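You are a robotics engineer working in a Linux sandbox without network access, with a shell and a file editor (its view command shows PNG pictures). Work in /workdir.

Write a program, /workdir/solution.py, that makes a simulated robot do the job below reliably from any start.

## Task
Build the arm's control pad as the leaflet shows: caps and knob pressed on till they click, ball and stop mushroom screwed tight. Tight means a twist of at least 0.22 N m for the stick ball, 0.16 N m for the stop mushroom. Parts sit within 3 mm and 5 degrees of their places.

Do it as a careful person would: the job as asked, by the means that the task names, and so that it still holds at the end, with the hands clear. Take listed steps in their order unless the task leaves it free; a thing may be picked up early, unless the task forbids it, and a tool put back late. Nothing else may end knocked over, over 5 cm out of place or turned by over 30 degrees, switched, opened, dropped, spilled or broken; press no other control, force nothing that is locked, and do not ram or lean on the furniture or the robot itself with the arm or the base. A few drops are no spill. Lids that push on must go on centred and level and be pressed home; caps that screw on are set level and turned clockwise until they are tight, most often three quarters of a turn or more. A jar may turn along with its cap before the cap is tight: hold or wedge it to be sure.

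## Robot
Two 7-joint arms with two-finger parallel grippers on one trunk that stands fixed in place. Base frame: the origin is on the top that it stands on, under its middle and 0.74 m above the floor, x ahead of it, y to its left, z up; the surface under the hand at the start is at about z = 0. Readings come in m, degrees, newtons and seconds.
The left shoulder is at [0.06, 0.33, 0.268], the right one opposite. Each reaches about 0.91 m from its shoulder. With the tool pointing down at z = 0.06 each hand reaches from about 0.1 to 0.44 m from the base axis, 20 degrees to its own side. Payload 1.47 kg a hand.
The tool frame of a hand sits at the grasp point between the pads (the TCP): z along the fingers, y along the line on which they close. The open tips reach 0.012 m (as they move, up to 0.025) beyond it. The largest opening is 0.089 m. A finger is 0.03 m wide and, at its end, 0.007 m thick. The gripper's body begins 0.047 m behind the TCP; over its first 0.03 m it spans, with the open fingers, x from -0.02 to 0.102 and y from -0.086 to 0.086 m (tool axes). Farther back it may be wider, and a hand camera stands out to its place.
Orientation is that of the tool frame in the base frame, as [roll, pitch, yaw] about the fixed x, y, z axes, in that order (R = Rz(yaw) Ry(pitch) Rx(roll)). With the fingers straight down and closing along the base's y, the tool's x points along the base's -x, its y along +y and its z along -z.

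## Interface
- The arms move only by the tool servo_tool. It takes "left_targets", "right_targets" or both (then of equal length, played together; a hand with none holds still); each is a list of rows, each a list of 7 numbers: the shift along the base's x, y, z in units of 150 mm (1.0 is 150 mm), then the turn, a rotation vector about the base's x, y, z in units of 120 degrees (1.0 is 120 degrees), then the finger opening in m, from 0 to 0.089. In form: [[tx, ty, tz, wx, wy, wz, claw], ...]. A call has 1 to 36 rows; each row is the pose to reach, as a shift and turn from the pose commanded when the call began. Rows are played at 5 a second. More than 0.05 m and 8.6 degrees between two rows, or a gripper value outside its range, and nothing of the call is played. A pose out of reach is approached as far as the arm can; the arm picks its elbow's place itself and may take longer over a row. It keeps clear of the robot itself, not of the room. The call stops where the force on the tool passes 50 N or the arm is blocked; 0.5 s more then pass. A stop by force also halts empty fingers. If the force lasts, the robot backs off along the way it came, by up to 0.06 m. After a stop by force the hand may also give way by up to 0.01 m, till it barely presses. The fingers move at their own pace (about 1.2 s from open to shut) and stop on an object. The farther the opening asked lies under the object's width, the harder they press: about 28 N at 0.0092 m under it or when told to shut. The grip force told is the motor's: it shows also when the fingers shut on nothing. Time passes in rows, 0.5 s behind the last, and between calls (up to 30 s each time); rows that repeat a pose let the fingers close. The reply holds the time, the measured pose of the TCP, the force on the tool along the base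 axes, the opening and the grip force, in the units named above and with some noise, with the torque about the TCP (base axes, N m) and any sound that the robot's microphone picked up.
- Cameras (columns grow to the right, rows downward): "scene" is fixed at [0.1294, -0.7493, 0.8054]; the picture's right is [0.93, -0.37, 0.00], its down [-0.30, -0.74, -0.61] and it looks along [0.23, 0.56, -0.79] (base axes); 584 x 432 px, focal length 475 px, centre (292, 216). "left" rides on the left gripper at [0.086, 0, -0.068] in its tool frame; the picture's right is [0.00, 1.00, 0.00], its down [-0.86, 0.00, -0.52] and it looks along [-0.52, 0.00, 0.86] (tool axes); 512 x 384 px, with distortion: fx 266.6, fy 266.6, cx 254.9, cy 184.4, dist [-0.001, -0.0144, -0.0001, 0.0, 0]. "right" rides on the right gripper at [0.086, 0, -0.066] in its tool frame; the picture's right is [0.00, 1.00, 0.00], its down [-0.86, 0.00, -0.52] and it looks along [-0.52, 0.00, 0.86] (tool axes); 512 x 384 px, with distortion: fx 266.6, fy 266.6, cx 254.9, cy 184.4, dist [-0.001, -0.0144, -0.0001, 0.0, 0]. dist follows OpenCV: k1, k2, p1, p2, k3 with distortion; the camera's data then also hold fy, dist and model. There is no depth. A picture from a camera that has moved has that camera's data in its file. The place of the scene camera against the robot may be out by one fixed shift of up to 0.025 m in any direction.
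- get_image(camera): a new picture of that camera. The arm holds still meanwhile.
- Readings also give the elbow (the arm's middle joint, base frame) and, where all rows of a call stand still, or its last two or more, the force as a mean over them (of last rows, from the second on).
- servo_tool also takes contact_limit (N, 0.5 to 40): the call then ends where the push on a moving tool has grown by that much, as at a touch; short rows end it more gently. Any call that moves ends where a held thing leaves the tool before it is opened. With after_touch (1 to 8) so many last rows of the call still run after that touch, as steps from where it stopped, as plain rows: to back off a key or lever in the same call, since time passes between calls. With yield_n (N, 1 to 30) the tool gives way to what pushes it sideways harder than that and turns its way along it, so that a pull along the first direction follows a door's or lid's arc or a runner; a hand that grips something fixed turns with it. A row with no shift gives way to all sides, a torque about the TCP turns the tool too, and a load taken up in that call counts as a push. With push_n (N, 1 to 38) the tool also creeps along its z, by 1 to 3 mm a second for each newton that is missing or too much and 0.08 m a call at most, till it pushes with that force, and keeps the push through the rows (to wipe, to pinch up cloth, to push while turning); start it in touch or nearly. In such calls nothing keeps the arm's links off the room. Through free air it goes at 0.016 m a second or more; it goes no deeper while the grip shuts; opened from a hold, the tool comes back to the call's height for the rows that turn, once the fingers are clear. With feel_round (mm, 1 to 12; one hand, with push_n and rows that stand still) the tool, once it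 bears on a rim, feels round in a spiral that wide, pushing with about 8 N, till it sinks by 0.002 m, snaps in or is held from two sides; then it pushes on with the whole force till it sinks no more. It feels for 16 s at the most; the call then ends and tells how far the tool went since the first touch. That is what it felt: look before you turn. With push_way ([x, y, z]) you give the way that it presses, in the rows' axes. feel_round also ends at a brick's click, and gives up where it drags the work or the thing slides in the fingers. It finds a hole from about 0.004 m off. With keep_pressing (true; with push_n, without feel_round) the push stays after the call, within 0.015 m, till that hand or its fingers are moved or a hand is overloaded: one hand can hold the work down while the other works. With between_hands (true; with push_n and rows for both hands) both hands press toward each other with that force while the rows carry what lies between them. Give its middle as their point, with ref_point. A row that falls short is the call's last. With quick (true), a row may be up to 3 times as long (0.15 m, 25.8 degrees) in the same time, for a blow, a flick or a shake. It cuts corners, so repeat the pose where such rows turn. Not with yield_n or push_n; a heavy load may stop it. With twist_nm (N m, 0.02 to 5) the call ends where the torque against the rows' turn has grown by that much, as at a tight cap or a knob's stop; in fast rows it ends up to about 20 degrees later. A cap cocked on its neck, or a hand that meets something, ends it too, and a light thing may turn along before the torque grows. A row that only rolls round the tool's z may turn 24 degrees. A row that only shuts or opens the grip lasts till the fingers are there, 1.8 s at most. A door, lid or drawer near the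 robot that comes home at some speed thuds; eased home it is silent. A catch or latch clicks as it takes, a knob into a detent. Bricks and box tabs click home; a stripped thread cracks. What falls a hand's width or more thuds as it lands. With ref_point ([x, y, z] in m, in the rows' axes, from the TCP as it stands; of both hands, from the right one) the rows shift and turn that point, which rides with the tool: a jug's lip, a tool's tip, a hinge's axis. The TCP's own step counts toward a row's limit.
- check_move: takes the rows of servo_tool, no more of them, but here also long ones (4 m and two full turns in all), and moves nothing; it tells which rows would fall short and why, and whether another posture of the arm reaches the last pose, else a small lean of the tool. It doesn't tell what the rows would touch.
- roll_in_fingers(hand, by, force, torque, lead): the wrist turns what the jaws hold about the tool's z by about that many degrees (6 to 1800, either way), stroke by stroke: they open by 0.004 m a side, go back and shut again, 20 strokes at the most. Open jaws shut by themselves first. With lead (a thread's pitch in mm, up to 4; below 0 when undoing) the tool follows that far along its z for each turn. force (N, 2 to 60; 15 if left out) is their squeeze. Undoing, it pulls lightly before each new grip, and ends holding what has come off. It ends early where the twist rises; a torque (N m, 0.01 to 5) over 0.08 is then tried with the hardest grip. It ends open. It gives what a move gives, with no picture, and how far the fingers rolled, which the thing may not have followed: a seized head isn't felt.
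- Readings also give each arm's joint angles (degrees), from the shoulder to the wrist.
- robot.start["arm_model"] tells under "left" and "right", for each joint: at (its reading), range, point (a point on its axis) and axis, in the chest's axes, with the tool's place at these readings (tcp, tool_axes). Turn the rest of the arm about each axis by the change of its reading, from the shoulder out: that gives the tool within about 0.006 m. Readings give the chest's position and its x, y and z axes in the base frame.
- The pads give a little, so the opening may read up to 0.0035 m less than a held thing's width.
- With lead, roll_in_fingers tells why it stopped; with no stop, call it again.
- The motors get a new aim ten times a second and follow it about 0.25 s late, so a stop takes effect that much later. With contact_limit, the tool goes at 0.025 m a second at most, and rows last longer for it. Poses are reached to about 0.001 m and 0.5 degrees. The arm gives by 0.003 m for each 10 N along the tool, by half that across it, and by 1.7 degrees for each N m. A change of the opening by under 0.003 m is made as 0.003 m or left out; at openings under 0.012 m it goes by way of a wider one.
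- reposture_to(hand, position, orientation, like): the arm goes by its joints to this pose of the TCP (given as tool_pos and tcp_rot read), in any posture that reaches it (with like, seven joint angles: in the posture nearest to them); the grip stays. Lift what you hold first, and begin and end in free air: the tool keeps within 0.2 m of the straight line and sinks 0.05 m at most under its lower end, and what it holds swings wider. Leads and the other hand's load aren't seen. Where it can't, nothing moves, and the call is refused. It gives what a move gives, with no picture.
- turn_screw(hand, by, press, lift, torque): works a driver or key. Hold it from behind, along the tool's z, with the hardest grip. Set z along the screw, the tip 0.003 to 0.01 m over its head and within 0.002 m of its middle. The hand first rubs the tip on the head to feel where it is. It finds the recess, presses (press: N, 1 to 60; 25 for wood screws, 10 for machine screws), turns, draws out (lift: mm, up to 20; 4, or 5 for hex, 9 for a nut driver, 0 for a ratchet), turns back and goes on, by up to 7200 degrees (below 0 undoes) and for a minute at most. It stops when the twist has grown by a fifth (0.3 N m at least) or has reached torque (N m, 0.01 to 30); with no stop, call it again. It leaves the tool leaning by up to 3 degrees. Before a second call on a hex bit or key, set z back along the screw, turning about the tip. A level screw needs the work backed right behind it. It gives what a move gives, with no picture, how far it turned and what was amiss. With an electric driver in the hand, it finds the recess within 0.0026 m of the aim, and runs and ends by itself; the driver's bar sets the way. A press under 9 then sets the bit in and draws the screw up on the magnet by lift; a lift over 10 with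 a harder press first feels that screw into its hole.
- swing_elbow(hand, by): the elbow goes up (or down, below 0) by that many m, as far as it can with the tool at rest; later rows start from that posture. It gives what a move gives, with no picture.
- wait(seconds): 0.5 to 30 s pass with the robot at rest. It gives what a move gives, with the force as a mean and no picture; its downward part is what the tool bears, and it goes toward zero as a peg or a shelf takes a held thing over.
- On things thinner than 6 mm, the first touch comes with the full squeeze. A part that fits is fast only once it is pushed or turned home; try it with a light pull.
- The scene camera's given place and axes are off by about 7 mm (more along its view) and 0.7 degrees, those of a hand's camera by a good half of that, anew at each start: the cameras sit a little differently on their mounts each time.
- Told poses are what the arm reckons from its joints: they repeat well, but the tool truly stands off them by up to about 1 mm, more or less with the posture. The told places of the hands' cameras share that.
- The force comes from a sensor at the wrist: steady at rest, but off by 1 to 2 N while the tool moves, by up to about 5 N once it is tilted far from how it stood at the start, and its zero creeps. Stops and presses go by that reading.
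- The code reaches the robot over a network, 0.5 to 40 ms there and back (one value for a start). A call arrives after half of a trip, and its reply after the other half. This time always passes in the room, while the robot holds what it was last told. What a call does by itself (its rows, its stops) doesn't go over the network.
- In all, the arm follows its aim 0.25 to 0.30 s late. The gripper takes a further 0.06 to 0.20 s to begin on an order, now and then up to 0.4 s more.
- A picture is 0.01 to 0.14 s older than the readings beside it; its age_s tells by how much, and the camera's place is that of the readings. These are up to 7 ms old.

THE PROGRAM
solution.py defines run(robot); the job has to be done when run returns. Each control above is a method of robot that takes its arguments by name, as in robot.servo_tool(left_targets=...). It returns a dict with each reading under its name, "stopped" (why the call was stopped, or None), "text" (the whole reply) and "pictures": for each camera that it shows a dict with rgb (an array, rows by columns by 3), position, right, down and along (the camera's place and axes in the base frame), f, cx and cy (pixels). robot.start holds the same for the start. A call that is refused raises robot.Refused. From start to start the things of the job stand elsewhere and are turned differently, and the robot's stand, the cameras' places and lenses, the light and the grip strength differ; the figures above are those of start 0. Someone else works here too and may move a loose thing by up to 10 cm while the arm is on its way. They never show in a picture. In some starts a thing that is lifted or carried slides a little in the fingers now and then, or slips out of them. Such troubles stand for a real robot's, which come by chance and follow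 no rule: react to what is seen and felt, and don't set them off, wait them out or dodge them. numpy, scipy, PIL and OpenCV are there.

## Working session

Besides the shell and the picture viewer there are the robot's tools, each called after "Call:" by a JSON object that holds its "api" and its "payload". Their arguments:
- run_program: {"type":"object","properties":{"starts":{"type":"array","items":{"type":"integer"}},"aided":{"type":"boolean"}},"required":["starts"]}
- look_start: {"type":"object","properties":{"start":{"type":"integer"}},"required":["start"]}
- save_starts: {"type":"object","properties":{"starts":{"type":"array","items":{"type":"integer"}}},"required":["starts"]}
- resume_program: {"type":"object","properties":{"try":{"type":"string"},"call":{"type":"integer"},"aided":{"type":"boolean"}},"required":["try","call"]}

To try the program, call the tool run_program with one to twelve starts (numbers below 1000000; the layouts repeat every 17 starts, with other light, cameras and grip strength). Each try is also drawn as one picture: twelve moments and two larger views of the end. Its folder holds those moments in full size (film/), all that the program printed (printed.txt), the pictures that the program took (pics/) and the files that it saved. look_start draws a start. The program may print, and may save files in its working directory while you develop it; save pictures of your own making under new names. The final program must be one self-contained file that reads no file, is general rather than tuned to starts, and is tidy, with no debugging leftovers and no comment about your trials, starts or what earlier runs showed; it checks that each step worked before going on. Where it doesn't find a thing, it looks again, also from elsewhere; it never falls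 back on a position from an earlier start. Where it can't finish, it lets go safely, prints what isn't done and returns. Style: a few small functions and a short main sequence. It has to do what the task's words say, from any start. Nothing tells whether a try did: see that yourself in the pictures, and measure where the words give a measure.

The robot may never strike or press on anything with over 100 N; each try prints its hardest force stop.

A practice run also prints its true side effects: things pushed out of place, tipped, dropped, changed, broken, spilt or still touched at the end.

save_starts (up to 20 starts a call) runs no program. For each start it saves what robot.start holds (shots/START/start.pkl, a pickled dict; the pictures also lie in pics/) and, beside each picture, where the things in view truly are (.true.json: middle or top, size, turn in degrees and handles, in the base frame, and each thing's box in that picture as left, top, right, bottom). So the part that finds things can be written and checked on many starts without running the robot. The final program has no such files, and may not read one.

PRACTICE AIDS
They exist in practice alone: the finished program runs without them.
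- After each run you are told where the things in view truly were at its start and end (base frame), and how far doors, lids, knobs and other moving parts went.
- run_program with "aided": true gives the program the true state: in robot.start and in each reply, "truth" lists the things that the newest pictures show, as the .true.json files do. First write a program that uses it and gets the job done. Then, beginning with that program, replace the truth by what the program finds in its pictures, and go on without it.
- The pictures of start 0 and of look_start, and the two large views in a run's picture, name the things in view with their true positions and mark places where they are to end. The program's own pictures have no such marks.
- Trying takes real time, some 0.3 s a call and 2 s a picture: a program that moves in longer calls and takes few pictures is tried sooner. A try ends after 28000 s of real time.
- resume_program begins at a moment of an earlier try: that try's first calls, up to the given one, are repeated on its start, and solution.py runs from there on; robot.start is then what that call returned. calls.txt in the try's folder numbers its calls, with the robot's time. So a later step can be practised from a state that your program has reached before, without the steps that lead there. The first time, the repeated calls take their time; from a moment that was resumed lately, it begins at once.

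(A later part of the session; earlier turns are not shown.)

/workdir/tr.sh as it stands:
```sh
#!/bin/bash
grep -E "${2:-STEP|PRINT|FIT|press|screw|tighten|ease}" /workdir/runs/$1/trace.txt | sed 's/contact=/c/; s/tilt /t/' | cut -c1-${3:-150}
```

Call:
{"api": "run_program", "payload": {"starts": [6,103,114,118,105,106,107,109,110,111,115,116], "aided": true}}

```text
start 6: the program ran to its end; ended at 655 s after 523 calls; force stops 0; side effects: none; picture: runs/033_start6/film.png
truly, at the start (base frame, m): pad console middle [0.348, 0.111, 0.04], turned -135.0 degrees; button ring middle [0.145, -0.081, 0.006], turned 152.0 degrees; button ring middle [0.497, 0.444, 0.006], turned 77.0 degrees; button ring middle [0.413, 0.466, 0.006], turned -122.0 degrees; button ring middle [0.464, 0.297, 0.006], turned -25.0 degrees; button ring middle [0.65, 0.243, 0.006], turned -31.0 degrees; dust disc middle [0.533, 0.213, 0.006], turned 39.0 degrees; stick sleeve middle [0.124, 0.105, 0.011], turned -83.0 degrees; stop collar middle [0.192, -0.03, 0.006], turned -43.0 degrees; button cap middle [0.294, 0.234, 0.01], turned 93.0 degrees; button cap middle [0.174, -0.189, 0.01], turned 142.0 degrees; button cap middle [0.209, 0.207, 0.01], turned 52.0 degrees; button cap middle [0.377, -0.042, 0.01], turned 56.0 degrees; button cap middle [0.505, 0.089, 0.01], turned 114.0 degrees; stick ball middle [0.113, 0.022, 0.016], turned 148.0 degrees; stop mushroom middle [0.039, -0.146, 0.014], turned 109.0 degrees
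truly, at the end (base frame, m): pad console middle [0.347, 0.111, 0.04], turned -135.0 degrees; button ring middle [0.287, 0.101, 0.042], turned -64.0 degrees; button ring middle [0.328, 0.06, 0.042], turned 107.0 degrees; button ring middle [0.363, 0.096, 0.042], turned -88.0 degrees; button ring middle [0.322, 0.137, 0.042], turned 25.0 degrees; button ring middle [0.252, 0.066, 0.042], turned 23.0 degrees; dust disc middle [0.391, 0.187, 0.042], turned -105.0 degrees; stick sleeve middle [0.124, 0.105, 0.011], turned -83.0 degrees; stop collar middle [0.294, 0.006, 0.042], turned 113.0 degrees; button cap middle [0.322, 0.137, 0.055], turned 21.0 degrees; button cap middle [0.286, 0.101, 0.055], turned -94.0 degrees; button cap middle [0.251, 0.066, 0.055], turned 96.0 degrees; button cap middle [0.363, 0.096, 0.055], turned -180.0 degrees; button cap middle [0.328, 0.06, 0.055], turned 178.0 degrees; stick ball middle [0.113, 0.022, 0.016], turned 148.0 degrees; stop mushroom middle [0.294, 0.007, 0.063], turned -173.0 degrees
199 ring for TURN: the ring is not where it was seen
496 sleeve for MOVE: the sleeve is not where it was seen
499 > ['the right forearm leant on something, up to 55 N'] at [148. 134. 468.]
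499 sleeve for MOVE: the right arm cannot make way
501 > ['the right forearm leant on something, up to 24 N'] at [138. 140. 400.]
502 > ['the right forearm leant on something, up to 34 N'] at [145. 138. 458.]
502 sleeve for MOVE: the right arm cannot make way
504 > ['the right forearm leant on something, up to 14 N'] at [138. 141. 400.]
505 > ['the right forearm leant on something, up to 27 N'] at [142. 128. 450.]
505 sleeve for MOVE: the right arm cannot make way
508 > ['the right forearm leant on something, up to 45 N'] at [142. 130. 450.]
508 sleeve for MOVE: the right arm cannot make way
511 > ['the right forearm leant on something, up to 38 N'] at [142. 128. 450.]
511 sleeve for MOVE: the right arm cannot make way
514 > ['the right forearm leant on something, up to 25 N'] at [145. 137. 460.]
514 sleeve for MOVE: the right arm cannot make way
516 > ['the right forearm leant on something, up to 7 N'] at [138. 142. 400.]
517 > ['the right forearm leant on something, up to 38 N'] at [141. 130. 450.]
517 sleeve for MOVE: the right arm cannot make way
520 > ['the right forearm leant on something, up to 32 N'] at [145. 138. 460.]
520 sleeve for MOVE: the right arm cannot make way
522 > ['the right forearm leant on something, up to 13 N'] at [138. 141. 401.]
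523 > ['the right forearm leant on something, up to 48 N'] at [146. 134. 465.]
523 sleeve for MOVE: the right arm cannot make way
523 st)
                                                                                                      ~~~~~^^^^^^^^^^^^^^^^^^^^^^^^^
  File "solution.py", line 1060, in do_step
    raise Trouble(f"the {kind.name} is not on the {post} post")
<run_path>.Trouble: the sleeve is not on the MOVE post

523 {'get_image': [77.0, 91.0], 'check_move': [155.0, 127.0], 'servo_tool': [290.0, 601.0], 'roll_in_fingers': [1.0, 103.0]} cpu 75 pictures 76 real 1071 sim 655

start 103: the program ran to its end; ended at 784 s after 560 calls; force stops 0; side effects: none; picture: runs/033_start103/film.png
truly, at the start (base frame, m): pad console middle [0.354, 0.194, 0.04], turned -134.0 degrees; button ring middle [0.065, 0.078, 0.006], turned -56.0 degrees; button ring middle [0.226, 0.271, 0.006], turned 91.0 degrees; button ring middle [0.452, 0.372, 0.006], turned -90.0 degrees; button ring middle [0.328, -0.042, 0.006], turned -128.0 degrees; button ring middle [0.302, 0.469, 0.006], turned 120.0 degrees; dust disc middle [0.613, 0.378, 0.006], turned 26.0 degrees; stop collar middle [0.093, -0.087, 0.006], turned -41.0 degrees; button cap middle [0.553, 0.289, 0.01], turned -25.0 degrees; button cap middle [0.17, -0.165, 0.01], turned -75.0 degrees; button cap middle [0.466, 0.112, 0.01], turned -177.0 degrees; button cap middle [0.084, 0.162, 0.01], turned -148.0 degrees; button cap middle [0.176, 0.362, 0.01], turned -98.0 degrees; stick ball middle [0.036, 0.237, 0.016], turned 15.0 degrees; stop mushroom middle [0.11, 0.01, 0.014], turned -62.0 degrees; speed knob middle [0.524, 0.354, 0.01], turned -45.0 degrees
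truly, at the end (base frame, m): pad console middle [0.353, 0.195, 0.04], turned -134.0 degrees; button ring middle [0.257, 0.148, 0.042], turned 78.0 degrees; button ring middle [0.328, 0.22, 0.042], turned 155.0 degrees; button ring middle [0.334, 0.143, 0.042], turned -70.0 degrees; button ring middle [0.369, 0.179, 0.042], turned 122.0 degrees; button ring middle [0.293, 0.184, 0.042], turned 136.0 degrees; dust disc middle [0.397, 0.27, 0.042], turned -113.0 degrees; stick sleeve middle [0.397, 0.27, 0.059], turned -145.0 degrees; stop collar middle [0.301, 0.089, 0.042], turned 100.0 degrees; button cap middle [0.328, 0.22, 0.055], turned 26.0 degrees; button cap middle [0.293, 0.184, 0.055], turned 48.0 degrees; button cap middle [0.258, 0.148, 0.055], turned -122.0 degrees; button cap middle [0.369, 0.179, 0.055], turned -19.0 degrees; button cap middle [0.334, 0.143, 0.055], turned -66.0 degrees; stick ball middle [0.036, 0.237, 0.016], turned 15.0 degrees; stop mushroom middle [0.301, 0.089, 0.063], turned 47.0 degrees
480 ball for MOVE: the ball is not where it was seen
488 ball for MOVE: the ball is not where it was seen
497 ball for MOVE: the ball is not where it was seen
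506 ball for MOVE: the ball is not where it was seen
515 ball for MOVE: the ball is not where it was seen
524 ball for MOVE: the ball is not where it was seen
533 ball for MOVE: the ball is not where it was seen
542 ball for MOVE: the ball is not where it was seen
551 ball for MOVE: the ball is not where it was seen
560 ball for MOVE: the ball is not where it was seen
560 post)
                                                                                                      ~~~~~^^^^^^^^^^^^^^^^^^^^^^^^^
  File "solution.py", line 1060, in do_step
    raise Trouble(f"the {kind.name} is not on the {post} post")
<run_path>.Trouble: the ball is not on the MOVE post

560 {'get_image': [112.0, 136.0], 'check_move': [91.0, 64.0], 'servo_tool': [356.0, 753.0], 'roll_in_fingers': [1.0, 112.0]} cpu 98 pictures 111 real 1230 sim 0

start 114: the program ran to its end; ended at 523 s after 497 calls; force stops 0; side effects: none; picture: runs/033_start114/film.png
truly, at the start (base frame, m): pad console middle [0.325, 0.17, 0.04], turned -135.0 degrees; button ring middle [0.28, 0.307, 0.006], turned 51.0 degrees; button ring middle [0.709, 0.24, 0.006], turned -45.0 degrees; button ring middle [0.422, 0.369, 0.006], turned 47.0 degrees; button ring middle [0.329, 0.38, 0.006], turned -180.0 degrees; dust disc middle [0.567, 0.427, 0.006], turned -133.0 degrees; stick sleeve middle [0.431, 0.096, 0.011], turned 95.0 degrees; stop collar middle [0.157, -0.175, 0.006], turned 171.0 degrees; button cap middle [0.377, 0.018, 0.01], turned 95.0 degrees; button cap middle [0.091, 0.104, 0.01], turned -13.0 degrees; button cap middle [0.482, 0.119, 0.01], turned -35.0 degrees; button cap middle [0.212, 0.362, 0.01], turned -16.0 degrees; button cap middle [0.52, 0.336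, 0.01], turned 6.0 degrees; stick ball middle [0.283, -0.055, 0.016], turned 106.0 degrees; stop mushroom middle [0.167, 0.281, 0.014], turned 153.0 degrees; speed knob middle [0.257, 0.409, 0.01], turned -146.0 degrees
truly, at the end (base frame, m): pad console middle [0.325, 0.17, 0.04], turned -135.0 degrees; button ring middle [0.265, 0.16, 0.042], turned -90.0 degrees; button ring middle [0.341, 0.154, 0.042], turned -18.0 degrees; button ring middle [0.228, 0.124, 0.042], turned -51.0 degrees; button ring middle [0.3, 0.195, 0.042], turned 88.0 degrees; button ring middle [0.306, 0.119, 0.042], turned -145.0 degrees; dust disc middle [0.567, 0.427, 0.006], turned -133.0 degrees; stick sleeve middle [0.431, 0.096, 0.011], turned 95.0 degrees; stop collar middle [0.157, -0.175, 0.006], turned 171.0 degrees; button cap middle [0.3, 0.195, 0.055], turned 135.0 degrees; button cap middle [0.264, 0.16, 0.055], turned 105.0 degrees; button cap middle [0.229, 0.125, 0.055], turned -103.0 degrees; button cap middle [0.341, 0.154, 0.055], turned 18.0 degrees; button cap middle [0.305, 0.119, 0.055], turned 51.0 degrees; stick ball middle [0.283, -0.055, 0.016], turned 106.0 degrees; stop mushroom middle [0.167, 0.281, 0.014], turned 153.0 degrees
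329 collar for STOP: the collar is not where it was seen
353 collar for STOP: the collar is not where it was seen
377 collar for STOP: the collar is not where it was seen
384 collar for STOP: the collar is not where it was seen
392 collar for STOP: the collar is not where it was seen
416 collar for STOP: the collar is not where it was seen
440 collar for STOP: the collar is not where it was seen
449 collar for STOP: the collar is not where it was seen
473 collar for STOP: the collar is not where it was seen
497 collar for STOP: the collar is not where it was seen
497 st)
                                                                                                      ~~~~~^^^^^^^^^^^^^^^^^^^^^^^^^
  File "solution.py", line 1060, in do_step
    raise Trouble(f"the {kind.name} is not on the {post} post")
<run_path>.Trouble: the collar is not on the STOP post

497 {'get_image': [97.0, 114.0], 'check_move': [138.0, 100.0], 'servo_tool': [262.0, 524.0]} cpu 78 pictures 96 real 879 sim 0

start 118: the program ran to its end; ended at 1102 s after 1792 calls; force stops 0; side effects: pad ring4 is still touched; picture: runs/033_start118/film.png
truly, at the start (base frame, m): pad console middle [0.292, -0.063, 0.04], turned -46.0 degrees; button ring middle [0.536, -0.096, 0.006], turned 50.0 degrees; button ring middle [0.215, -0.187, 0.006], turned -85.0 degrees; button ring middle [0.097, -0.054, 0.006], turned -72.0 degrees; button ring middle [0.167, -0.269, 0.006], turned 33.0 degrees; button ring middle [-0.092, 0.132, 0.006], turned 51.0 degrees; dust disc middle [0.24, 0.185, 0.006], turned 42.0 degrees; stick sleeve middle [0.112, 0.013, 0.011], turned 67.0 degrees; stop collar middle [0.47, -0.23, 0.006], turned -120.0 degrees; button cap middle [0.058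, 0.077, 0.01], turned 18.0 degrees; button cap middle [0.331, -0.29, 0.01], turned 110.0 degrees; button cap middle [0.362, 0.042, 0.01], turned 124.0 degrees; button cap middle [0.483, -0.141, 0.01], turned 117.0 degrees; button cap middle [0.161, -0.146, 0.01], turned 119.0 degrees; stick ball middle [0.451, -0.026, 0.016], turned -53.0 degrees; stop mushroom middle [0.046, -0.173, 0.014], turned 16.0 degrees
truly, at the end (base frame, m): pad console middle [0.292, -0.063, 0.04], turned -46.0 degrees; button ring middle [0.3, -0.124, 0.042], turned -173.0 degrees; button ring middle [0.307, -0.048, 0.042], turned -134.0 degrees; button ring middle [0.266, -0.088, 0.042], turned -22.0 degrees; button ring middle [0.343, -0.084, 0.042], turned 137.0 degrees; button ring middle [-0.107, 0.182, 0.119], turned 50.0 degrees; stick sleeve middle [0.112, 0.013, 0.011], turned 67.0 degrees; stop collar middle [0.47, -0.23, 0.006], turned -120.0 degrees; button cap middle [0.058, 0.077, 0.01], turned 18.0 degrees; button cap middle [0.331, -0.29, 0.01], turned 110.0 degrees; button cap middle [0.362, 0.042, 0.01], turned 124.0 degrees; button cap middle [0.483, -0.141, 0.01], turned 117.0 degrees; stick ball middle [0.451, -0.026, 0.016], turned -53.0 degrees; speed knob middle [0.133, 0.062, 0.01], turned -91.0 degrees; folding rule middle [0.134, 0.53, 0.017], turned -35.0 degrees
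416 ring for TURN: the ring cannot be taken from straight above
568 ring for TURN: the ring cannot be taken from straight above
738 ring for TURN: the ring cannot be taken from straight above
902 ring for TURN: the ring cannot be taken from straight above
1054 ring for TURN: the ring cannot be taken from straight above
1224 ring for TURN: the ring cannot be taken from straight above
1400 ring for TURN: the ring cannot be taken from straight above
1558 ring for TURN: the ring cannot be taken from straight above
1728 ring for TURN: the ring cannot be taken from straight above
1792 ring for TURN: the hand does not get over the TURN post
1792 post)
                                                                                                      ~~~~~^^^^^^^^^^^^^^^^^^^^^^^^^
  File "solution.py", line 1060, in do_step
    raise Trouble(f"the {kind.name} is not on the {post} post")
<run_path>.Trouble: the ring is not on the TURN post

1792 {'get_image': [118.0, 148.0], 'check_move': [1191.0, 1550.0], 'servo_tool': [483.0, 1100.0]} cpu 163 pictures 117 real 3032 sim 0

start 105: the program ran to its end; ended at 879 s after 539 calls; force stops 0; side effects: none; picture: runs/033_start105/film.png
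truly, at the start (base frame, m): pad console middle [0.356, -0.3, 0.04], turned -90.0 degrees; button ring middle [0.42, -0.484, 0.006], turned -52.0 degrees; button ring middle [0.5, -0.289, 0.006], turned -138.0 degrees; button ring middle [0.369, -0.104, 0.006], turned -122.0 degrees; button ring middle [0.476, -0.129, 0.006], turned -88.0 degrees; button ring middle [0.445, 0.007, 0.006], turned -85.0 degrees; dust disc middle [0.341, 0.148, 0.006], turned -129.0 degrees; stick sleeve middle [0.246, -0.032, 0.011], turned 9.0 degrees; stop collar middle [0.206, -0.618, 0.006], turned -59.0 degrees; button cap middle [0.162, -0.194, 0.01], turned 61.0 degrees; button cap middle [0.093, -0.253, 0.01], turned 69.0 degrees; button cap middle [0.309, -0.057, 0.01], turned 148.0 degrees; button cap middle [0.384, -0.58, 0.01], turned -152.0 degrees; button cap middle [0.579, 0.012, 0.01], turned -65.0 degrees; stick ball middle [0.235, -0.499, 0.016], turned 21.0 degrees; stop mushroom middle [0.177, -0.267, 0.014], turned -163.0 degrees
truly, at the end (base frame, m): pad console middle [0.356, -0.3, 0.04], turned -90.0 degrees; button ring middle [0.319, -0.399, 0.042], turned 99.0 degrees; button ring middle [0.319, -0.299, 0.042], turned 158.0 degrees; button ring middle [0.378, -0.299, 0.042], turned -100.0 degrees; button ring middle [0.378, -0.349, 0.042], turned -64.0 degrees; button ring middle [0.32, -0.349, 0.042], turned -37.0 degrees; dust disc middle [0.334, -0.214, 0.042], turned 82.0 degrees; stick sleeve middle [0.334, -0.215, 0.059], turned -138.0 degrees; stop collar middle [0.392, -0.412, 0.042], turned 105.0 degrees; button cap middle [0.32, -0.299, 0.055], turned 99.0 degrees; button cap middle [0.32, -0.349, 0.055], turned 92.0 degrees; button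 cap middle [0.319, -0.399, 0.055], turned -169.0 degrees; button cap middle [0.378, -0.3, 0.055], turned -23.0 degrees; button cap middle [0.378, -0.35, 0.055], turned -57.0 degrees; stick ball middle [0.334, -0.215, 0.085], turned -53.0 degrees; stop mushroom middle [0.391, -0.412, 0.063], turned -96.0 degrees
102 ring for DROP: the ring is not where it was seen
500 ball for MOVE: the ball does not go onto the MOVE post
539 The control pad is built.
539 {'get_image': [95.0, 117.0], 'check_move': [62.0, 39.0], 'servo_tool': [379.0, 824.0], 'roll_in_fingers': [3.0, 294.0]} cpu 85 pictures 94 real 1436 sim 0

start 106: the program ran to its end; ended at 746 s after 452 calls; force stops 0; side effects: none; picture: runs/033_start106/film.png
truly, at the start (base frame, m): pad console middle [0.352, -0.212, 0.04], turned -97.0 degrees; button ring middle [0.161, 0.135, 0.006], turned 166.0 degrees; button ring middle [0.349, 0.156, 0.006], turned 14.0 degrees; button ring middle [0.118, -0.082, 0.006], turned 53.0 degrees; button ring middle [0.35, -0.006, 0.006], turned 31.0 degrees; dust disc middle [0.221, -0.001, 0.006], turned 85.0 degrees; stick sleeve middle [0.273, -0.408, 0.011], turned 8.0 degrees; stop collar middle [0.252, -0.546, 0.006], turned 17.0 degrees; button cap middle [0.184, -0.152, 0.01], turned 74.0 degrees; button cap middle [0.553, -0.478, 0.01], turned 68.0 degrees; button cap middle [0.497, -0.132, 0.01], turned -82.0 degrees; button cap middle [0.484, -0.184, 0.01], turned 157.0 degrees; button cap middle [0.508, 0.005, 0.01], turned 59.0 degrees; stick ball middle [0.49, -0.464, 0.016], turned 87.0 degrees; stop mushroom middle [0.431, -0.455, 0.014], turned 90.0 degrees; speed knob middle [0.159, 0.022, 0.01], turned -14.0 degrees
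truly, at the end (base frame, m): pad console middle [0.352, -0.211, 0.04], turned -97.0 degrees; button ring middle [0.316, -0.207, 0.042], turned 37.0 degrees; button ring middle [0.304, -0.306, 0.042], turned 171.0 degrees; button ring middle [0.31, -0.257, 0.042], turned 38.0 degrees; button ring middle [0.368, -0.263, 0.042], turned 48.0 degrees; button ring middle [0.374, -0.214, 0.042], turned 66.0 degrees; dust disc middle [0.341, -0.124, 0.042], turned -75.0 degrees; stick sleeve middle [0.341, -0.125, 0.059], turned -68.0 degrees; stop collar middle [0.374, -0.327, 0.042], turned 149.0 degrees; button cap middle [0.316, -0.207, 0.055], turned 101.0 degrees; button cap middle [0.31, -0.257, 0.055], turned 178.0 degrees; button cap middle [0.304, -0.306, 0.055], turned -7.0 degrees; button cap middle [0.374, -0.214, 0.055], turned -160.0 degrees; button cap middle [0.367, -0.264, 0.055], turned 105.0 degrees; stick ball middle [0.341, -0.124, 0.085], turned -20.0 degrees; stop mushroom middle [0.374, -0.327, 0.063], turned -167.0 degrees
260 blue cap for TURN: the blue cap is not where it was seen
452 The control pad is built.
452 {'get_image': [83.0, 101.0], 'check_move': [50.0, 37.0], 'servo_tool': [316.0, 663.0], 'roll_in_fingers': [3.0, 271.0]} cpu 73 pictures 82 real 1222 sim 0

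start 107: the program ran to its end; ended at 797 s after 481 calls; force stops 0; side effects: none; picture: runs/033_start107/film.png
truly, at the start (base frame, m): pad console middle [0.316, 0.163, 0.04], turned -134.0 degrees; button ring middle [0.357, 0.015, 0.006], turned -178.0 degrees; button ring middle [0.173, 0.303, 0.006], turned -51.0 degrees; button ring middle [0.516, 0.464, 0.006], turned 114.0 degrees; button ring middle [0.475, 0.133, 0.006], turned -3.0 degrees; dust disc middle [0.281, 0.397, 0.006], turned 60.0 degrees; stop collar middle [0.097, 0.166, 0.006], turned 140.0 degrees; button cap middle [0.24, 0.276, 0.01], turned -70.0 degrees; button cap middle [0.185, 0.204, 0.01], turned 62.0 degrees; button cap middle [0.531, 0.283, 0.01], turned -61.0 degrees; stick ball middle [0.222, -0.06, 0.016], turned -146.0 degrees; stop mushroom middle [0.304, -0.053, 0.014], turned -34.0 degrees; speed knob middle [0.525, 0.349, 0.01], turned -79.0 degrees; leaflet middle [0.549, -0.025, 0.133], turned -140.0 degrees
truly, at the end (base frame, m): pad console middle [0.315, 0.164, 0.04], turned -135.0 degrees; button ring middle [0.296, 0.113, 0.042], turned -124.0 degrees; button ring middle [0.29, 0.189, 0.042], turned 7.0 degrees; button ring middle [0.255, 0.154, 0.042], turned 144.0 degrees; button ring middle [0.22, 0.118, 0.042], turned 95.0 degrees; button ring middle [0.331, 0.149, 0.042], turned 58.0 degrees; dust disc middle [0.36, 0.24, 0.042], turned -92.0 degrees; stick sleeve middle [0.359, 0.24, 0.059], turned -130.0 degrees; stop collar middle [0.263, 0.059, 0.042], turned -95.0 degrees; button cap middle [0.29, 0.189, 0.055], turned -128.0 degrees; button cap middle [0.255, 0.153, 0.055], turned 153.0 degrees; button cap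 middle [0.219, 0.118, 0.055], turned -137.0 degrees; button cap middle [0.331, 0.148, 0.055], turned -61.0 degrees; button cap middle [0.296, 0.113, 0.055], turned 31.0 degrees; stick ball middle [0.359, 0.24, 0.085], turned 118.0 degrees; stop mushroom middle [0.262, 0.059, 0.063], turned -136.0 degrees
80 ring for GRIP: the fingers did not get down beside the ring
481 The control pad is built.
481 {'get_image': [88.0, 103.0], 'check_move': [57.0, 43.0], 'servo_tool': [333.0, 709.0], 'roll_in_fingers': [3.0, 306.0]} cpu 82 pictures 87 real 1304 sim 0

start 109: the program ran to its end; ended at 831 s after 546 calls; force stops 0; side effects: none; picture: runs/033_start109/film.png
truly, at the start (base frame, m): pad console middle [0.34, -0.221, 0.04], turned -88.0 degrees; button ring middle [0.552, -0.514, 0.006], turned 4.0 degrees; button ring middle [0.153, 0.077, 0.006], turned 173.0 degrees; button ring middle [0.173, -0.216, 0.006], turned 14.0 degrees; button ring middle [0.276, 0.054, 0.006], turned -101.0 degrees; button ring middle [0.481, -0.062, 0.006], turned -179.0 degrees; dust disc middle [0.287, 0.134, 0.006], turned 52.0 degrees; stick sleeve middle [0.076, -0.494, 0.011], turned -116.0 degrees; stop collar middle [0.206, -0.394, 0.006], turned -59.0 degrees; button cap middle [0.211, -0.153, 0.01], turned 29.0 degrees; button cap middle [0.374, -0.569, 0.01], turned -64.0 degrees; button cap middle [0.497, -0.236, 0.01], turned 138.0 degrees; button cap middle [0.313, -0.571, 0.01], turned 102.0 degrees; button cap middle [0.45, 0.021, 0.01], turned 13.0 degrees; stick ball middle [0.29, -0.432, 0.016], turned 83.0 degrees; stop mushroom middle [0.484, -0.382, 0.014], turned 64.0 degrees
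truly, at the end (base frame, m): pad console middle [0.34, -0.221, 0.04], turned -88.0 degrees; button ring middle [0.308, -0.322, 0.042], turned 96.0 degrees; button ring middle [0.306, -0.272, 0.042], turned -172.0 degrees; button ring middle [0.364, -0.271, 0.042], turned 60.0 degrees; button ring middle [0.304, -0.223, 0.042], turned -70.0 degrees; button ring middle [0.363, -0.221, 0.042], turned 99.0 degrees; dust disc middle [0.316, -0.137, 0.042], turned -100.0 degrees; stick sleeve middle [0.315, -0.137, 0.059], turned -125.0 degrees; stop collar middle [0.38, -0.332, 0.042], turned 56.0 degrees; button cap middle [0.304, -0.222, 0.055], turned -40.0 degrees; button cap middle [0.305, -0.272, 0.055], turned 65.0 degrees; button cap middle [0.307, -0.322, 0.055], turned 137.0 degrees; button cap middle [0.362, -0.221, 0.055], turned -133.0 degrees; button cap middle [0.363, -0.271, 0.055], turned 63.0 degrees; stick ball middle [0.316, -0.137, 0.085], turned 13.0 degrees; stop mushroom middle [0.379, -0.332, 0.063], turned -162.0 degrees
50 ring for HOME: the ring is not where it was seen
54 ring for HOME: the ring is not where it was seen
447 sleeve for MOVE: the sleeve is not where it was seen
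468 sleeve for MOVE: the sleeve is out of reach
546 The control pad is built.
546 {'get_image': [92.0, 110.0], 'check_move': [97.0, 90.0], 'servo_tool': [354.0, 726.0], 'roll_in_fingers': [3.0, 287.0]} cpu 89 pictures 91 real 1373 sim 0

start 110: the program ran to its end; ended at 764 s after 464 calls; force stops 0; side effects: none; picture: runs/033_start110/film.png
truly, at the start (base frame, m): pad console middle [0.354, -0.201, 0.04], turned -91.0 degrees; button ring middle [0.083, -0.246, 0.006], turned 40.0 degrees; button ring middle [0.315, 0.055, 0.006], turned -5.0 degrees; button ring middle [0.444, 0.158, 0.006], turned -86.0 degrees; button ring middle [0.484, -0.029, 0.006], turned -127.0 degrees; button ring middle [0.478, 0.098, 0.006], turned -84.0 degrees; dust disc middle [0.145, 0.038, 0.006], turned -83.0 degrees; stick sleeve middle [0.52, -0.397, 0.011], turned 91.0 degrees; stop collar middle [0.496, -0.222, 0.006], turned 1.0 degrees; button cap middle [0.101, -0.1, 0.01], turned 124.0 degrees; button cap middle [0.432, -0.598, 0.01], turned -153.0 degrees; button cap middle [0.083, 0.052, 0.01], turned 88.0 degrees; button cap middle [0.198, -0.38, 0.01], turned 80.0 degrees; button cap middle [0.223, -0.104, 0.01], turned -3.0 degrees; stick ball middle [0.393, -0.438, 0.016], turned -107.0 degrees; stop mushroom middle [0.291, -0.528, 0.014], turned -178.0 degrees
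truly, at the end (base frame, m): pad console middle [0.354, -0.201, 0.04], turned -91.0 degrees; button ring middle [0.318, -0.3, 0.042], turned 55.0 degrees; button ring middle [0.376, -0.25, 0.042], turned 28.0 degrees; button ring middle [0.318, -0.25, 0.042], turned -48.0 degrees; button ring middle [0.376, -0.201, 0.042], turned -83.0 degrees; button ring middle [0.319, -0.2, 0.042], turned -80.0 degrees; dust disc middle [0.333, -0.115, 0.042], turned 119.0 degrees; stick sleeve middle [0.333, -0.116, 0.059], turned 27.0 degrees; stop collar middle [0.389, -0.313, 0.042], turned 45.0 degrees; button cap middle [0.318, -0.2, 0.055], turned 143.0 degrees; button cap middle [0.318, -0.25, 0.055], turned -28.0 degrees; button cap middle [0.317, -0.3, 0.055], turned 92.0 degrees; button cap middle [0.376, -0.201, 0.055], turned -170.0 degrees; button cap middle [0.376, -0.251, 0.055], turned 52.0 degrees; stick ball middle [0.333, -0.116, 0.085], turned 153.0 degrees; stop mushroom middle [0.389, -0.313, 0.063], turned -42.0 degrees
464 The control pad is built.
464 {'get_image': [82.0, 98.0], 'check_move': [50.0, 35.0], 'servo_tool': [329.0, 672.0], 'roll_in_fingers': [3.0, 291.0]} cpu 72 pictures 81 real 1229 sim 0

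start 111: the program ran to its end; ended at 854 s after 527 calls; force stops 0; side effects: none; picture: runs/033_start111/film.png
truly, at the start (base frame, m): pad console middle [0.36, -0.2, 0.04], turned -90.0 degrees; button ring middle [0.184, -0.288, 0.006], turned -118.0 degrees; button ring middle [0.181, -0.199, 0.006], turned -39.0 degrees; button ring middle [0.209, 0.023, 0.006], turned -147.0 degrees; button ring middle [0.494, -0.261, 0.006], turned 65.0 degrees; button ring middle [0.369, 0.057, 0.006], turned 158.0 degrees; dust disc middle [0.442, 0.009, 0.006], turned 144.0 degrees; stick sleeve middle [0.331, -0.506, 0.011], turned -134.0 degrees; stop collar middle [0.393, -0.422, 0.006], turned 135.0 degrees; button cap middle [0.311, -0.4, 0.01], turned 82.0 degrees; button cap middle [0.277, 0.163, 0.01], turned -23.0 degrees; button cap middle [0.286, -0.469, 0.01], turned -87.0 degrees; button cap middle [0.149, -0.041, 0.01], turned -70.0 degrees; stick ball middle [0.485, -0.184, 0.016], turned 29.0 degrees; stop mushroom middle [0.211, -0.448, 0.014], turned -20.0 degrees; speed knob middle [0.243, -0.09, 0.01], turned 167.0 degrees
truly, at the end (base frame, m): pad console middle [0.36, -0.2, 0.04], turned -90.0 degrees; button ring middle [0.324, -0.3, 0.042], turned -46.0 degrees; button ring middle [0.324, -0.249, 0.042], turned -65.0 degrees; button ring middle [0.324, -0.2, 0.042], turned -144.0 degrees; button ring middle [0.382, -0.2, 0.042], turned 106.0 degrees; button ring middle [0.382, -0.25, 0.042], turned -164.0 degrees; dust disc middle [0.339, -0.115, 0.042], turned 21.0 degrees; stick sleeve middle [0.338, -0.115, 0.059], turned 165.0 degrees; stop collar middle [0.396, -0.312, 0.042], turned -106.0 degrees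; button cap middle [0.324, -0.2, 0.055], turned -76.0 degrees; button cap middle [0.324, -0.25, 0.055], turned -132.0 degrees; button cap middle [0.324, -0.3, 0.055], turned 1.0 degrees; button cap middle [0.382, -0.2, 0.055], turned 25.0 degrees; button cap middle [0.382, -0.25, 0.055], turned -3.0 degrees; stick ball middle [0.338, -0.115, 0.085], turned -107.0 degrees; stop mushroom middle [0.396, -0.312, 0.063], turned 93.0 degrees
109 ring for SLOW: the ring is not where it was seen
134 ring for GRIP: the ring is not where it was seen
486 ball for MOVE: the ball has moved in the fingers
527 The control pad is built.
527 {'get_image': [86.0, 103.0], 'check_move': [76.0, 55.0], 'servo_tool': [362.0, 786.0], 'roll_in_fingers': [3.0, 274.0]} cpu 76 pictures 85 real 1367 sim 0

start 115: the program ran to its end; ended at 737 s after 751 calls; force stops 0; side effects: controls tape is still touched; picture: runs/033_start115/film.png
truly, at the start (base frame, m): pad console middle [0.309, 0.176, 0.04], turned -136.0 degrees; button ring middle [0.237, -0.109, 0.006], turned 80.0 degrees; button ring middle [0.221, 0.381, 0.006], turned 123.0 degrees; button ring middle [0.672, 0.25, 0.006], turned -154.0 degrees; button ring middle [0.264, 0.329, 0.006], turned -126.0 degrees; button ring middle [0.428, 0.345, 0.006], turned -39.0 degrees; dust disc middle [0.327, 0.396, 0.006], turned -14.0 degrees; stick sleeve middle [0.334, -0.01, 0.011], turned 55.0 degrees; stop collar middle [0.411, 0.028, 0.006], turned 133.0 degrees; button cap middle [0.52, 0.312, 0.01], turned 34.0 degrees; button cap middle [0.289, -0.053, 0.01], turned 29.0 degrees; button cap middle [0.244, 0.443, 0.01], turned -109.0 degrees; button cap middle [0.11, -0.022, 0.01], turned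 165.0 degrees; button cap middle [0.513, 0.126, 0.01], turned -35.0 degrees; stop mushroom middle [0.159, 0.059, 0.014], turned 40.0 degrees; speed knob middle [0.526, 0.393, 0.01], turned 125.0 degrees
truly, at the end (base frame, m): pad console middle [0.309, 0.176, 0.04], turned -136.0 degrees; button ring middle [0.248, 0.168, 0.042], turned -169.0 degrees; button ring middle [0.284, 0.203, 0.042], turned 149.0 degrees; button ring middle [0.212, 0.133, 0.042], turned 167.0 degrees; button ring middle [0.324, 0.161, 0.042], turned 179.0 degrees; button ring middle [0.288, 0.125, 0.042], turned -8.0 degrees; dust disc middle [0.356, 0.25, 0.042], turned -161.0 degrees; stick sleeve middle [0.355, 0.25, 0.059], turned -30.0 degrees; stop collar middle [0.252, 0.073, 0.042], turned 66.0 degrees; button cap middle [0.284, 0.202, 0.055], turned 80.0 degrees; button cap middle [0.248, 0.168, 0.055], turned 162.0 degrees; button cap middle [0.211, 0.133, 0.055], turned -97.0 degrees; button cap middle [0.324, 0.16, 0.055], turned -70.0 degrees; button cap middle [0.288, 0.126, 0.055], turned -37.0 degrees; stick ball middle [0.197, -0.055, 0.016], turned -106.0 degrees; stop mushroom middle [0.252, 0.073, 0.063], turned 33.0 degrees
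 107.]
731 ball for MOVE: the right arm was stopped on its way (stopped in row 4 (right hand): the arm was blocked (forearm on something outside); the commanded pose is now the measured one)
739 > ['the right forearm leant on something, up to 90 N'] at [178. 168. 308.]
739 ball for MOVE: the right arm was stopped on its way (stopped in row 8 (right hand): the arm was blocked (forearm on something outside); the commanded pose is now the measured one)
741 > ['the right forearm leant on something, up to 38 N'] at [179. 168. 308.]
741 ball for MOVE: the right arm was stopped on its way (stopped in row 3 (right hand): the arm was blocked (forearm on something outside); the commanded pose is now the measured one)
743 > ['the right forearm leant on something, up to 52 N'] at [183. 164. 296.]
743 ball for MOVE: the right arm was stopped on its way (stopped in row 3 (right hand): the arm was blocked (forearm on something outside); the commanded pose is now the measured one)
745 > ['the right forearm leant on something, up to 71 N'] at [181. 170. 308.]
745 ball for MOVE: the right arm was stopped on its way (stopped in row 3 (right hand): the arm was blocked (forearm on something outside); the commanded pose is now the measured one)
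747 > ['the right forearm leant on something, up to 50 N'] at [182. 171. 307.]
747 ball for MOVE: the right arm was stopped on its way (stopped in row 3 (right hand): the arm was blocked (forearm on something outside); the commanded pose is now the measured one)
749 > ['the right forearm leant on something, up to 44 N'] at [183. 171. 307.]
749 ball for MOVE: the right arm was stopped on its way (stopped in row 3 (right hand): the arm was blocked (forearm on something outside); the commanded pose is now the measured one)
751 > ['the right forearm leant on something, up to 50 N'] at [184. 170. 307.]
751 ball for MOVE: the right arm was stopped on its way (stopped in row 3 (right hand): the arm was blocked (forearm on something outside); the commanded pose is now the measured one)
751 post)
                                                                                                      ~~~~~^^^^^^^^^^^^^^^^^^^^^^^^^
  File "solution.py", line 1060, in do_step
    raise Trouble(f"the {kind.name} is not on the {post} post")
<run_path>.Trouble: the ball is not on the MOVE post

751 {'get_image': [85.0, 106.0], 'check_move': [341.0, 270.0], 'servo_tool': [324.0, 711.0], 'roll_in_fingers': [1.0, 119.0]} cpu 81 pictures 84 real 1357 sim 737

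start 116: the program ran to its end; ended at 884 s after 629 calls; force stops 0; side effects: none; picture: runs/033_start116/film.png
truly, at the start (base frame, m): pad console middle [0.336, 0.093, 0.04], turned -135.0 degrees; button ring middle [0.171, -0.175, 0.006], turned -43.0 degrees; button ring middle [0.249, 0.284, 0.006], turned 149.0 degrees; button ring middle [0.448, 0.016, 0.006], turned 142.0 degrees; button ring middle [0.325, -0.108, 0.006], turned 136.0 degrees; button ring middle [0.545, 0.33, 0.006], turned 173.0 degrees; dust disc middle [0.589, 0.225, 0.006], turned -82.0 degrees; stick sleeve middle [0.19, -0.062, 0.011], turned -86.0 degrees; stop collar middle [0.276, -0.225, 0.006], turned 177.0 degrees; button cap middle [0.19, 0.179, 0.01], turned 26.0 degrees; button cap middle [0.12, -0.025, 0.01], turned 168.0 degrees; button cap middle [0.386, -0.022, 0.01], turned -61.0 degrees; button cap middle [0.084, -0.111, 0.01], turned -24.0 degrees; button cap middle [0.349, 0.296, 0.01], turned 46.0 degrees; stick ball middle [0.084, -0.216, 0.016], turned 69.0 degrees; stop mushroom middle [0.013, 0.199, 0.014], turned 61.0 degrees
truly, at the end (base frame, m): pad console middle [0.336, 0.093, 0.04], turned -135.0 degrees; button ring middle [0.31, 0.119, 0.042], turned 81.0 degrees; button ring middle [0.276, 0.083, 0.042], turned -150.0 degrees; button ring middle [0.351, 0.078, 0.042], turned -84.0 degrees; button ring middle [0.317, 0.042, 0.042], turned -89.0 degrees; button ring middle [0.241, 0.048, 0.042], turned -142.0 degrees; dust disc middle [0.38, 0.169, 0.042], turned 158.0 degrees; stick sleeve middle [0.38, 0.169, 0.059], turned -147.0 degrees; stop collar middle [0.283, -0.012, 0.042], turned -68.0 degrees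; button cap middle [0.31, 0.119, 0.055], turned 122.0 degrees; button cap middle [0.275, 0.083, 0.055], turned -106.0 degrees; button cap middle [0.24, 0.047, 0.055], turned 31.0 degrees; button cap middle [0.352, 0.078, 0.055], turned 109.0 degrees; button cap middle [0.317, 0.042, 0.055], turned 108.0 degrees; stick ball middle [0.38, 0.17, 0.085], turned -8.0 degrees; stop mushroom middle [0.283, -0.012, 0.063], turned -144.0 degrees
144 ring for DROP: the ring has moved in the fingers
266 > ['stopped in row 2 (left hand): the held thing left the tool; the commanded pose is now the measured one'] at [  36. -161.   44.]
267 green cap for GRIP: the fingers did not shut on the green cap
629 The control pad is built.
629 {'get_image': [91.0, 122.0], 'check_move': [186.0, 170.0], 'servo_tool': [349.0, 798.0], 'roll_in_fingers': [3.0, 292.0]} cpu 89 pictures 90 real 1540 sim 0
```

```bash
cd /workdir; ./tr.sh 033_start116 . 200 | awk '/STEP green/,/STEP amber/' | grep -v "? " | head -50; ./tr.sh 033_start116 . 200 | grep -B12 -A8 "has moved" | grep -v "? "
```

```text
==== STEP green cap GRIP [ 336.65   92.57 -134.5 ]
261 325 l fetch/take_any/hover T [  25.  -149.2  139.2] f [ 0.2 -0.1 -0.5] tz -0.02 g 51.5 t10.0  left joints allow a turn about the tool's z of: [210.0, -130.0]
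262 LOOK 45 take_any/take/seen_again
263 328 l fetch/take_any/take T [  33.2 -157.5   70. ] f [ 0.3 -0.2 -0.8] tz 0.0 g 51.5 t10.1  left joints allow a turn about the tool's z of: [270.0, 0.0]
264 LOOK 46 take_any/take/seen_again
265 331 l fetch/take_any/take T [  36.4 -161.7   40.9] f [ 0.  -0.6 -0.2] tz 0.01 g 51.5 t10.1 c5  left hand out of reach, approached as far as the arm can: row 9 (row 9: the arm would meet the robot'
266 333 l take_any/take/grip T [  36.  -160.9   44.1] f [-0.1 -0.5  1.8] tz -0.01 g 14.3 t9.5 row 2 (): the held thing left the tool; the commanded pose is now the  stopped in row 2 (left hand): the h
PRINT > ['stopped in row 2 (left hand): the held thing left the tool; the commanded pose is now the measured one'] at [  36. -161.   44.]
267 335 l take_any/take/grip T [  36.  -160.9   44.1] f [ 0.1 -0.1 -0.3] tz -0.01 g 51.5 t9.5  left joints allow a turn about the tool's z of: [270.0, -70.0]
PRINT green cap for GRIP: the fingers did not shut on the green cap
268 337 l recover/lift T [  24.7 -149.8  140.1] f [ 0.3 -0.2 -0.6] tz -0.01 g 51.5 t9.5  left joints allow a turn about the tool's z of: [200.0, -130.0]
270 339 l fetch/search T [  30.7 -150.6  219.7] f [-0.  -0.3 -0.5] tz -0.02 g 88.3 t0.1  left joints allow a turn about the tool's z of: [60.0, -60.0]
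271 LOOK 47 fetch/search
291 344 l fetch/take_any/hover T [  61.8 -152.6  140.3] f [ 0.1  0.4 -0.2] tz -0.03 g 51.5 t9.9  left joints allow a turn about the tool's z of: [110.0, -200.0]
292 LOOK 48 take_any/take/seen_again
293 345 l fetch/take_any/take T [  51.2 -159.    69.8] f [ 0.1  0.3 -0.8] tz -0.02 g 51.5 t10.3  left joints allow a turn about the tool's z of: [190.0, -200.0]
294 LOOK 49 take_any/take/seen_again
295 349 l fetch/take_any/take T [  45.5 -162.7   33.4] f [-0.1  0.2 -0.6] tz 0.0 g 51.5 t10.0 c5  left joints allow a turn about the tool's z of: [0.0, -200.0]
296 351 l take_any/take/grip T [  45.4 -162.8   33.4] f [ 0.1 -0.2 -0.5] tz -0.01 g 29.5 t9.6  left joints allow a turn about the tool's z of: [0.0, -200.0]
297 352 l take_any/take/lift F [  58.2 -154.9  106.6] f [-0.   0.  -0.9] tz -0.03 g 29.5 t9.6  left joints allow a turn about the tool's z of: [140.0, -200.0]
299 355 l fetch/set_down F [-183.1 -221.6  106.4] f [-0.2  0.3 -0.5] tz -0.02 g 29.5 t10.0  left joints allow a turn about the tool's z of: [190.0, -200.0]
300 357 l fetch/set_down F [-180.5 -237.4   15.9] f [-0.   0.1 -0.8] tz -0.02 g 29.5 t10.0  left joints allow a turn about the tool's z of: [180.0, -200.0]
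301 361 l fetch/set_down F [-180.9 -237.     0. ] f [-0.2 -0.2 -0.3] tz 0.0 g 29.5 t10.0 c2.5 row 18 (): touch by as much as was asked; the commanded pose now lies  left joints allow a turn about the 
302 362 l set_down/let_go/grip T [-181.7 -232.9   33.3] f [-0.2 -0.2 -0.5] tz 0.0 g 45.6 t10.0  left joints allow a turn about the tool's z of: [180.0, -200.0]
303 364 l fetch/set_down/lift T [-184.1 -214.3  139.3] f [-0.3  0.1 -1. ] tz -0.04 g 45.6 t9.7  left joints allow a turn about the tool's z of: [190.0, -200.0]
305 367 l fetch/take_any/hover T [-180.5 -236.9  140.1] f [ 0.3 -0.2 -0.2] tz -0.02 g 51.5 t0.2  left joints allow a turn about the tool's z of: [240.0, -160.0]
306 LOOK 50 take_any/take/seen_again
307 369 l fetch/take_any/take T [-180.8 -237.4   70.2] f [ 0.1 -0.4 -0.2] tz -0.02 g 51.5 t0.3  left joints allow a turn about the tool's z of: [230.0, 0.0]
308 LOOK 51 take_any/take/seen_again
309 372 l fetch/take_any/take T [-180.7 -236.5   34.5] f [ 0.1 -0.5 -0.1] tz -0.01 g 51.5 t0.2 c5  left joints allow a turn about the tool's z of: [220.0, -40.0]
310 374 l take_any/take/grip T [-180.8 -236.5   34.4] f [ 0.2  0.  -0.5] tz -0.02 g 29.1 t0.4  left joints allow a turn about the tool's z of: [220.0, -40.0]
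311 375 l take_any/take/lift F [-179.9 -237.6  105.6] f [ 0.  -0.1 -0.7] tz -0.01 g 29.1 t0.4  left joints allow a turn about the tool's z of: [240.0, -160.0]
313 378 l go_over F [  0.8 -37.1 105.5] f [ 0.2 -0.1 -0.3] tz -0.02 g 29.1 t0.1  left joints allow a turn about the tool's z of: [320.0, -80.0]
314 LOOK 52 go_over
   FIT check_hold green cap shift(tool) [-0.2   0.09  0.  ] in tool [-0.2   0.09 34.4 ] t0.0 share 0.79
315 380 l  F [ -0.7 -36.8  61. ] f [ 0.5  0.1 -0.4] tz -0.01 g 29.1 t0.1  left joints allow a turn about the tool's z of: [310.0, -80.0]
316 381 l  F [ -0.3 -37.7  56. ] f [-0.1  0.2 -0.4] tz -0.01 g 29.1 t0.1  left joints allow a turn about the tool's z of: [310.0, -80.0]
317 382 l  F [  0.4 -36.6  53.3] f [ 0.  -0.3 -0.7] tz -0.01 g 29.1 t0.1  left joints allow a turn about the tool's z of: [310.0, -80.0]
318 383 l ease_down F [  0.3 -36.7  51.9] f [ 0.3 -0.6 -0.6] tz -0.01 g 29.1 t0.1  left joints allow a turn about the tool's z of: [310.0, -80.0]
319 384 l ease_down F [  0.3 -36.5  50. ] f [ 0.7 -0.3 -0.1] tz -0.01 g 29.1 t0.1  left joints allow a turn about the tool's z of: [310.0, -80.0]
320 385 l ease_down F [ -0.2 -36.5  49.1] f [ 0.6 -0.4  0. ] tz 0.0 g 29.1 t0.1  left joints allow a turn about the tool's z of: [310.0, -80.0]
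321 386 l ease_down F [  0.1 -36.8  47. ] f [ 0.6 -0.2 -0.3] tz -0.01 g 29.1 t0.1  left joints allow a turn about the tool's z of: [310.0, -80.0]
322 388 l press/clicks F [ -0.3 -36.6  45.5] f [ 0.5 -6.6 12.5] tz 0.0 g 29.1 t0.2 push_n=12  heard: snap left joints allow a turn about the tool's z of: [310.0, -80.0]
323 389 l press/clicks F [ -0.2 -36.6  45.5] f [ 0.2  0.3 -3.4] tz 0.01 g 29.1 t0.2  left joints allow a turn about the tool's z of: [310.0, -80.0]
324 390 l press/let_go/grip T [ -0.6 -36.4  81.2] f [ 0.1 -0.4 -0.2] tz -0.02 g 40.0 t0.2  left joints allow a turn about the tool's z of: [310.0, -80.0]
   RESULT press True
325 391 l lift T [ -0.2 -37.1 140.8] f [-0.1 -0.3 -0.5] tz -0.02 g 40.0 t0.2  left joints allow a turn about the tool's z of: [320.0, -80.0]
326 LOOK 53 check_seat
   FIT check_seat green cap shift(tool) [ 0.04 -0.01 -0.  ] in tool [ 0.22  0.1  95.8 ] t0.0 share 0.9
   RESULT check_seat True
132 175 l set_down/let_go/grip T [-186.6 -237.3   29.1] f [ 0.  -0.2 -0.3] tz 0.0 g 49.9 t9.6  left joints allow a turn about the tool's z of: [230.0, -160.0]
133 176 l fetch/set_down/lift T [-202.  -226.9  140.8] f [ 0.1 -0.2 -0.6] tz 0.0 g 49.9 t9.7  left joints allow a turn about the tool's z of: [240.0, -160.0]
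135 178 l fetch/take_any/hover T [-182.8 -238.6  140.2] f [ 0.2 -0.5 -0.1] tz -0.01 g 56.1 t0.1  left joints allow a turn about the tool's z of: [240.0, -160.0]
136 LOOK 25 take_any/take/seen_again
137 180 l fetch/take_any/take T [-182.3 -239.4   63.1] f [-0.1 -0.1  0.1] tz 0.0 g 56.1 t0.2  left joints allow a turn about the tool's z of: [230.0, -120.0]
138 LOOK 26 take_any/take/seen_again
139 183 l fetch/take_any/take T [-183.  -239.6   26.2] f [ 0.  -0.4 -0.3] tz 0.0 g 56.1 t0.2 c5  left joints allow a turn about the tool's z of: [220.0, -120.0]
140 185 l take_any/take/grip T [-183.  -239.6   26.3] f [-0.1 -0.   0. ] tz 0.01 g 33.2 t0.3  left joints allow a turn about the tool's z of: [220.0, -120.0]
141 186 l take_any/take/lift F [-182.7 -239.8  113.6] f [-0.  -0.2 -0. ] tz -0.01 g 33.2 t0.1  left joints allow a turn about the tool's z of: [240.0, -160.0]
143 190 l go_over F [ 49.7 -37.5 113.2] f [ 0.1 -0.2 -0.7] tz 0.0 g 32.9 t0.1  left joints allow a turn about the tool's z of: [330.0, -80.0]
144 LOOK 27 go_over
   FIT check_hold ring shift(tool) [-3.07  0.09 -0.01] in tool [-3.23  0.09 26.29] t0.0 share 0.41
PRINT ring for DROP: the ring has moved in the fingers
146 195 l recover/set_down F [ 149.7 -180.1  114. ] f [-0.3 -0.1 -0.7] tz 0.0 g 32.9 t0.2  left joints allow a turn about the tool's z of: [190.0, -170.0]
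147 197 l recover/set_down F [ 148.8 -180.6   15.2] f [-0.3  0.  -0.1] tz 0.0 g 32.9 t0.2  left joints allow a turn about the tool's z of: [0.0, -170.0]
148 202 l recover/set_down F [ 149.5 -180.5   -1.5] f [-0.2 -0.   0.4] tz 0.0 g 32.9 t0.2 c2.5 row 20 (): touch by as much as was asked; the commanded pose now lies  left joints allow a turn about the
149 203 l set_down/let_go/grip T [ 149.5 -180.3   24.8] f [-0.5 -0.1 -0.1] tz 0.01 g 49.9 t0.2  left joints allow a turn about the tool's z of: [0.0, -170.0]
150 204 l recover/set_down/lift T [ 149.1 -180.1  139.8] f [-0.6  0.2  0. ] tz 0.0 g 49.9 t0.2  left joints allow a turn about the tool's z of: [240.0, -170.0]
152 206 l fetch/take_any/hover T [ 150.1 -180.6  139.7] f [-0.2 -0.  -0.3] tz 0.0 g 56.1 t0.2  left joints allow a turn about the tool's z of: [240.0, -170.0]
153 LOOK 28 take_any/take/seen_again
154 208 l fetch/take_any/take T [ 149.7 -180.9   63. ] f [-0.1 -0.2  0.1] tz 0.0 g 56.1 t0.4  left joints allow a turn about the tool's z of: [0.0, -170.0]
```

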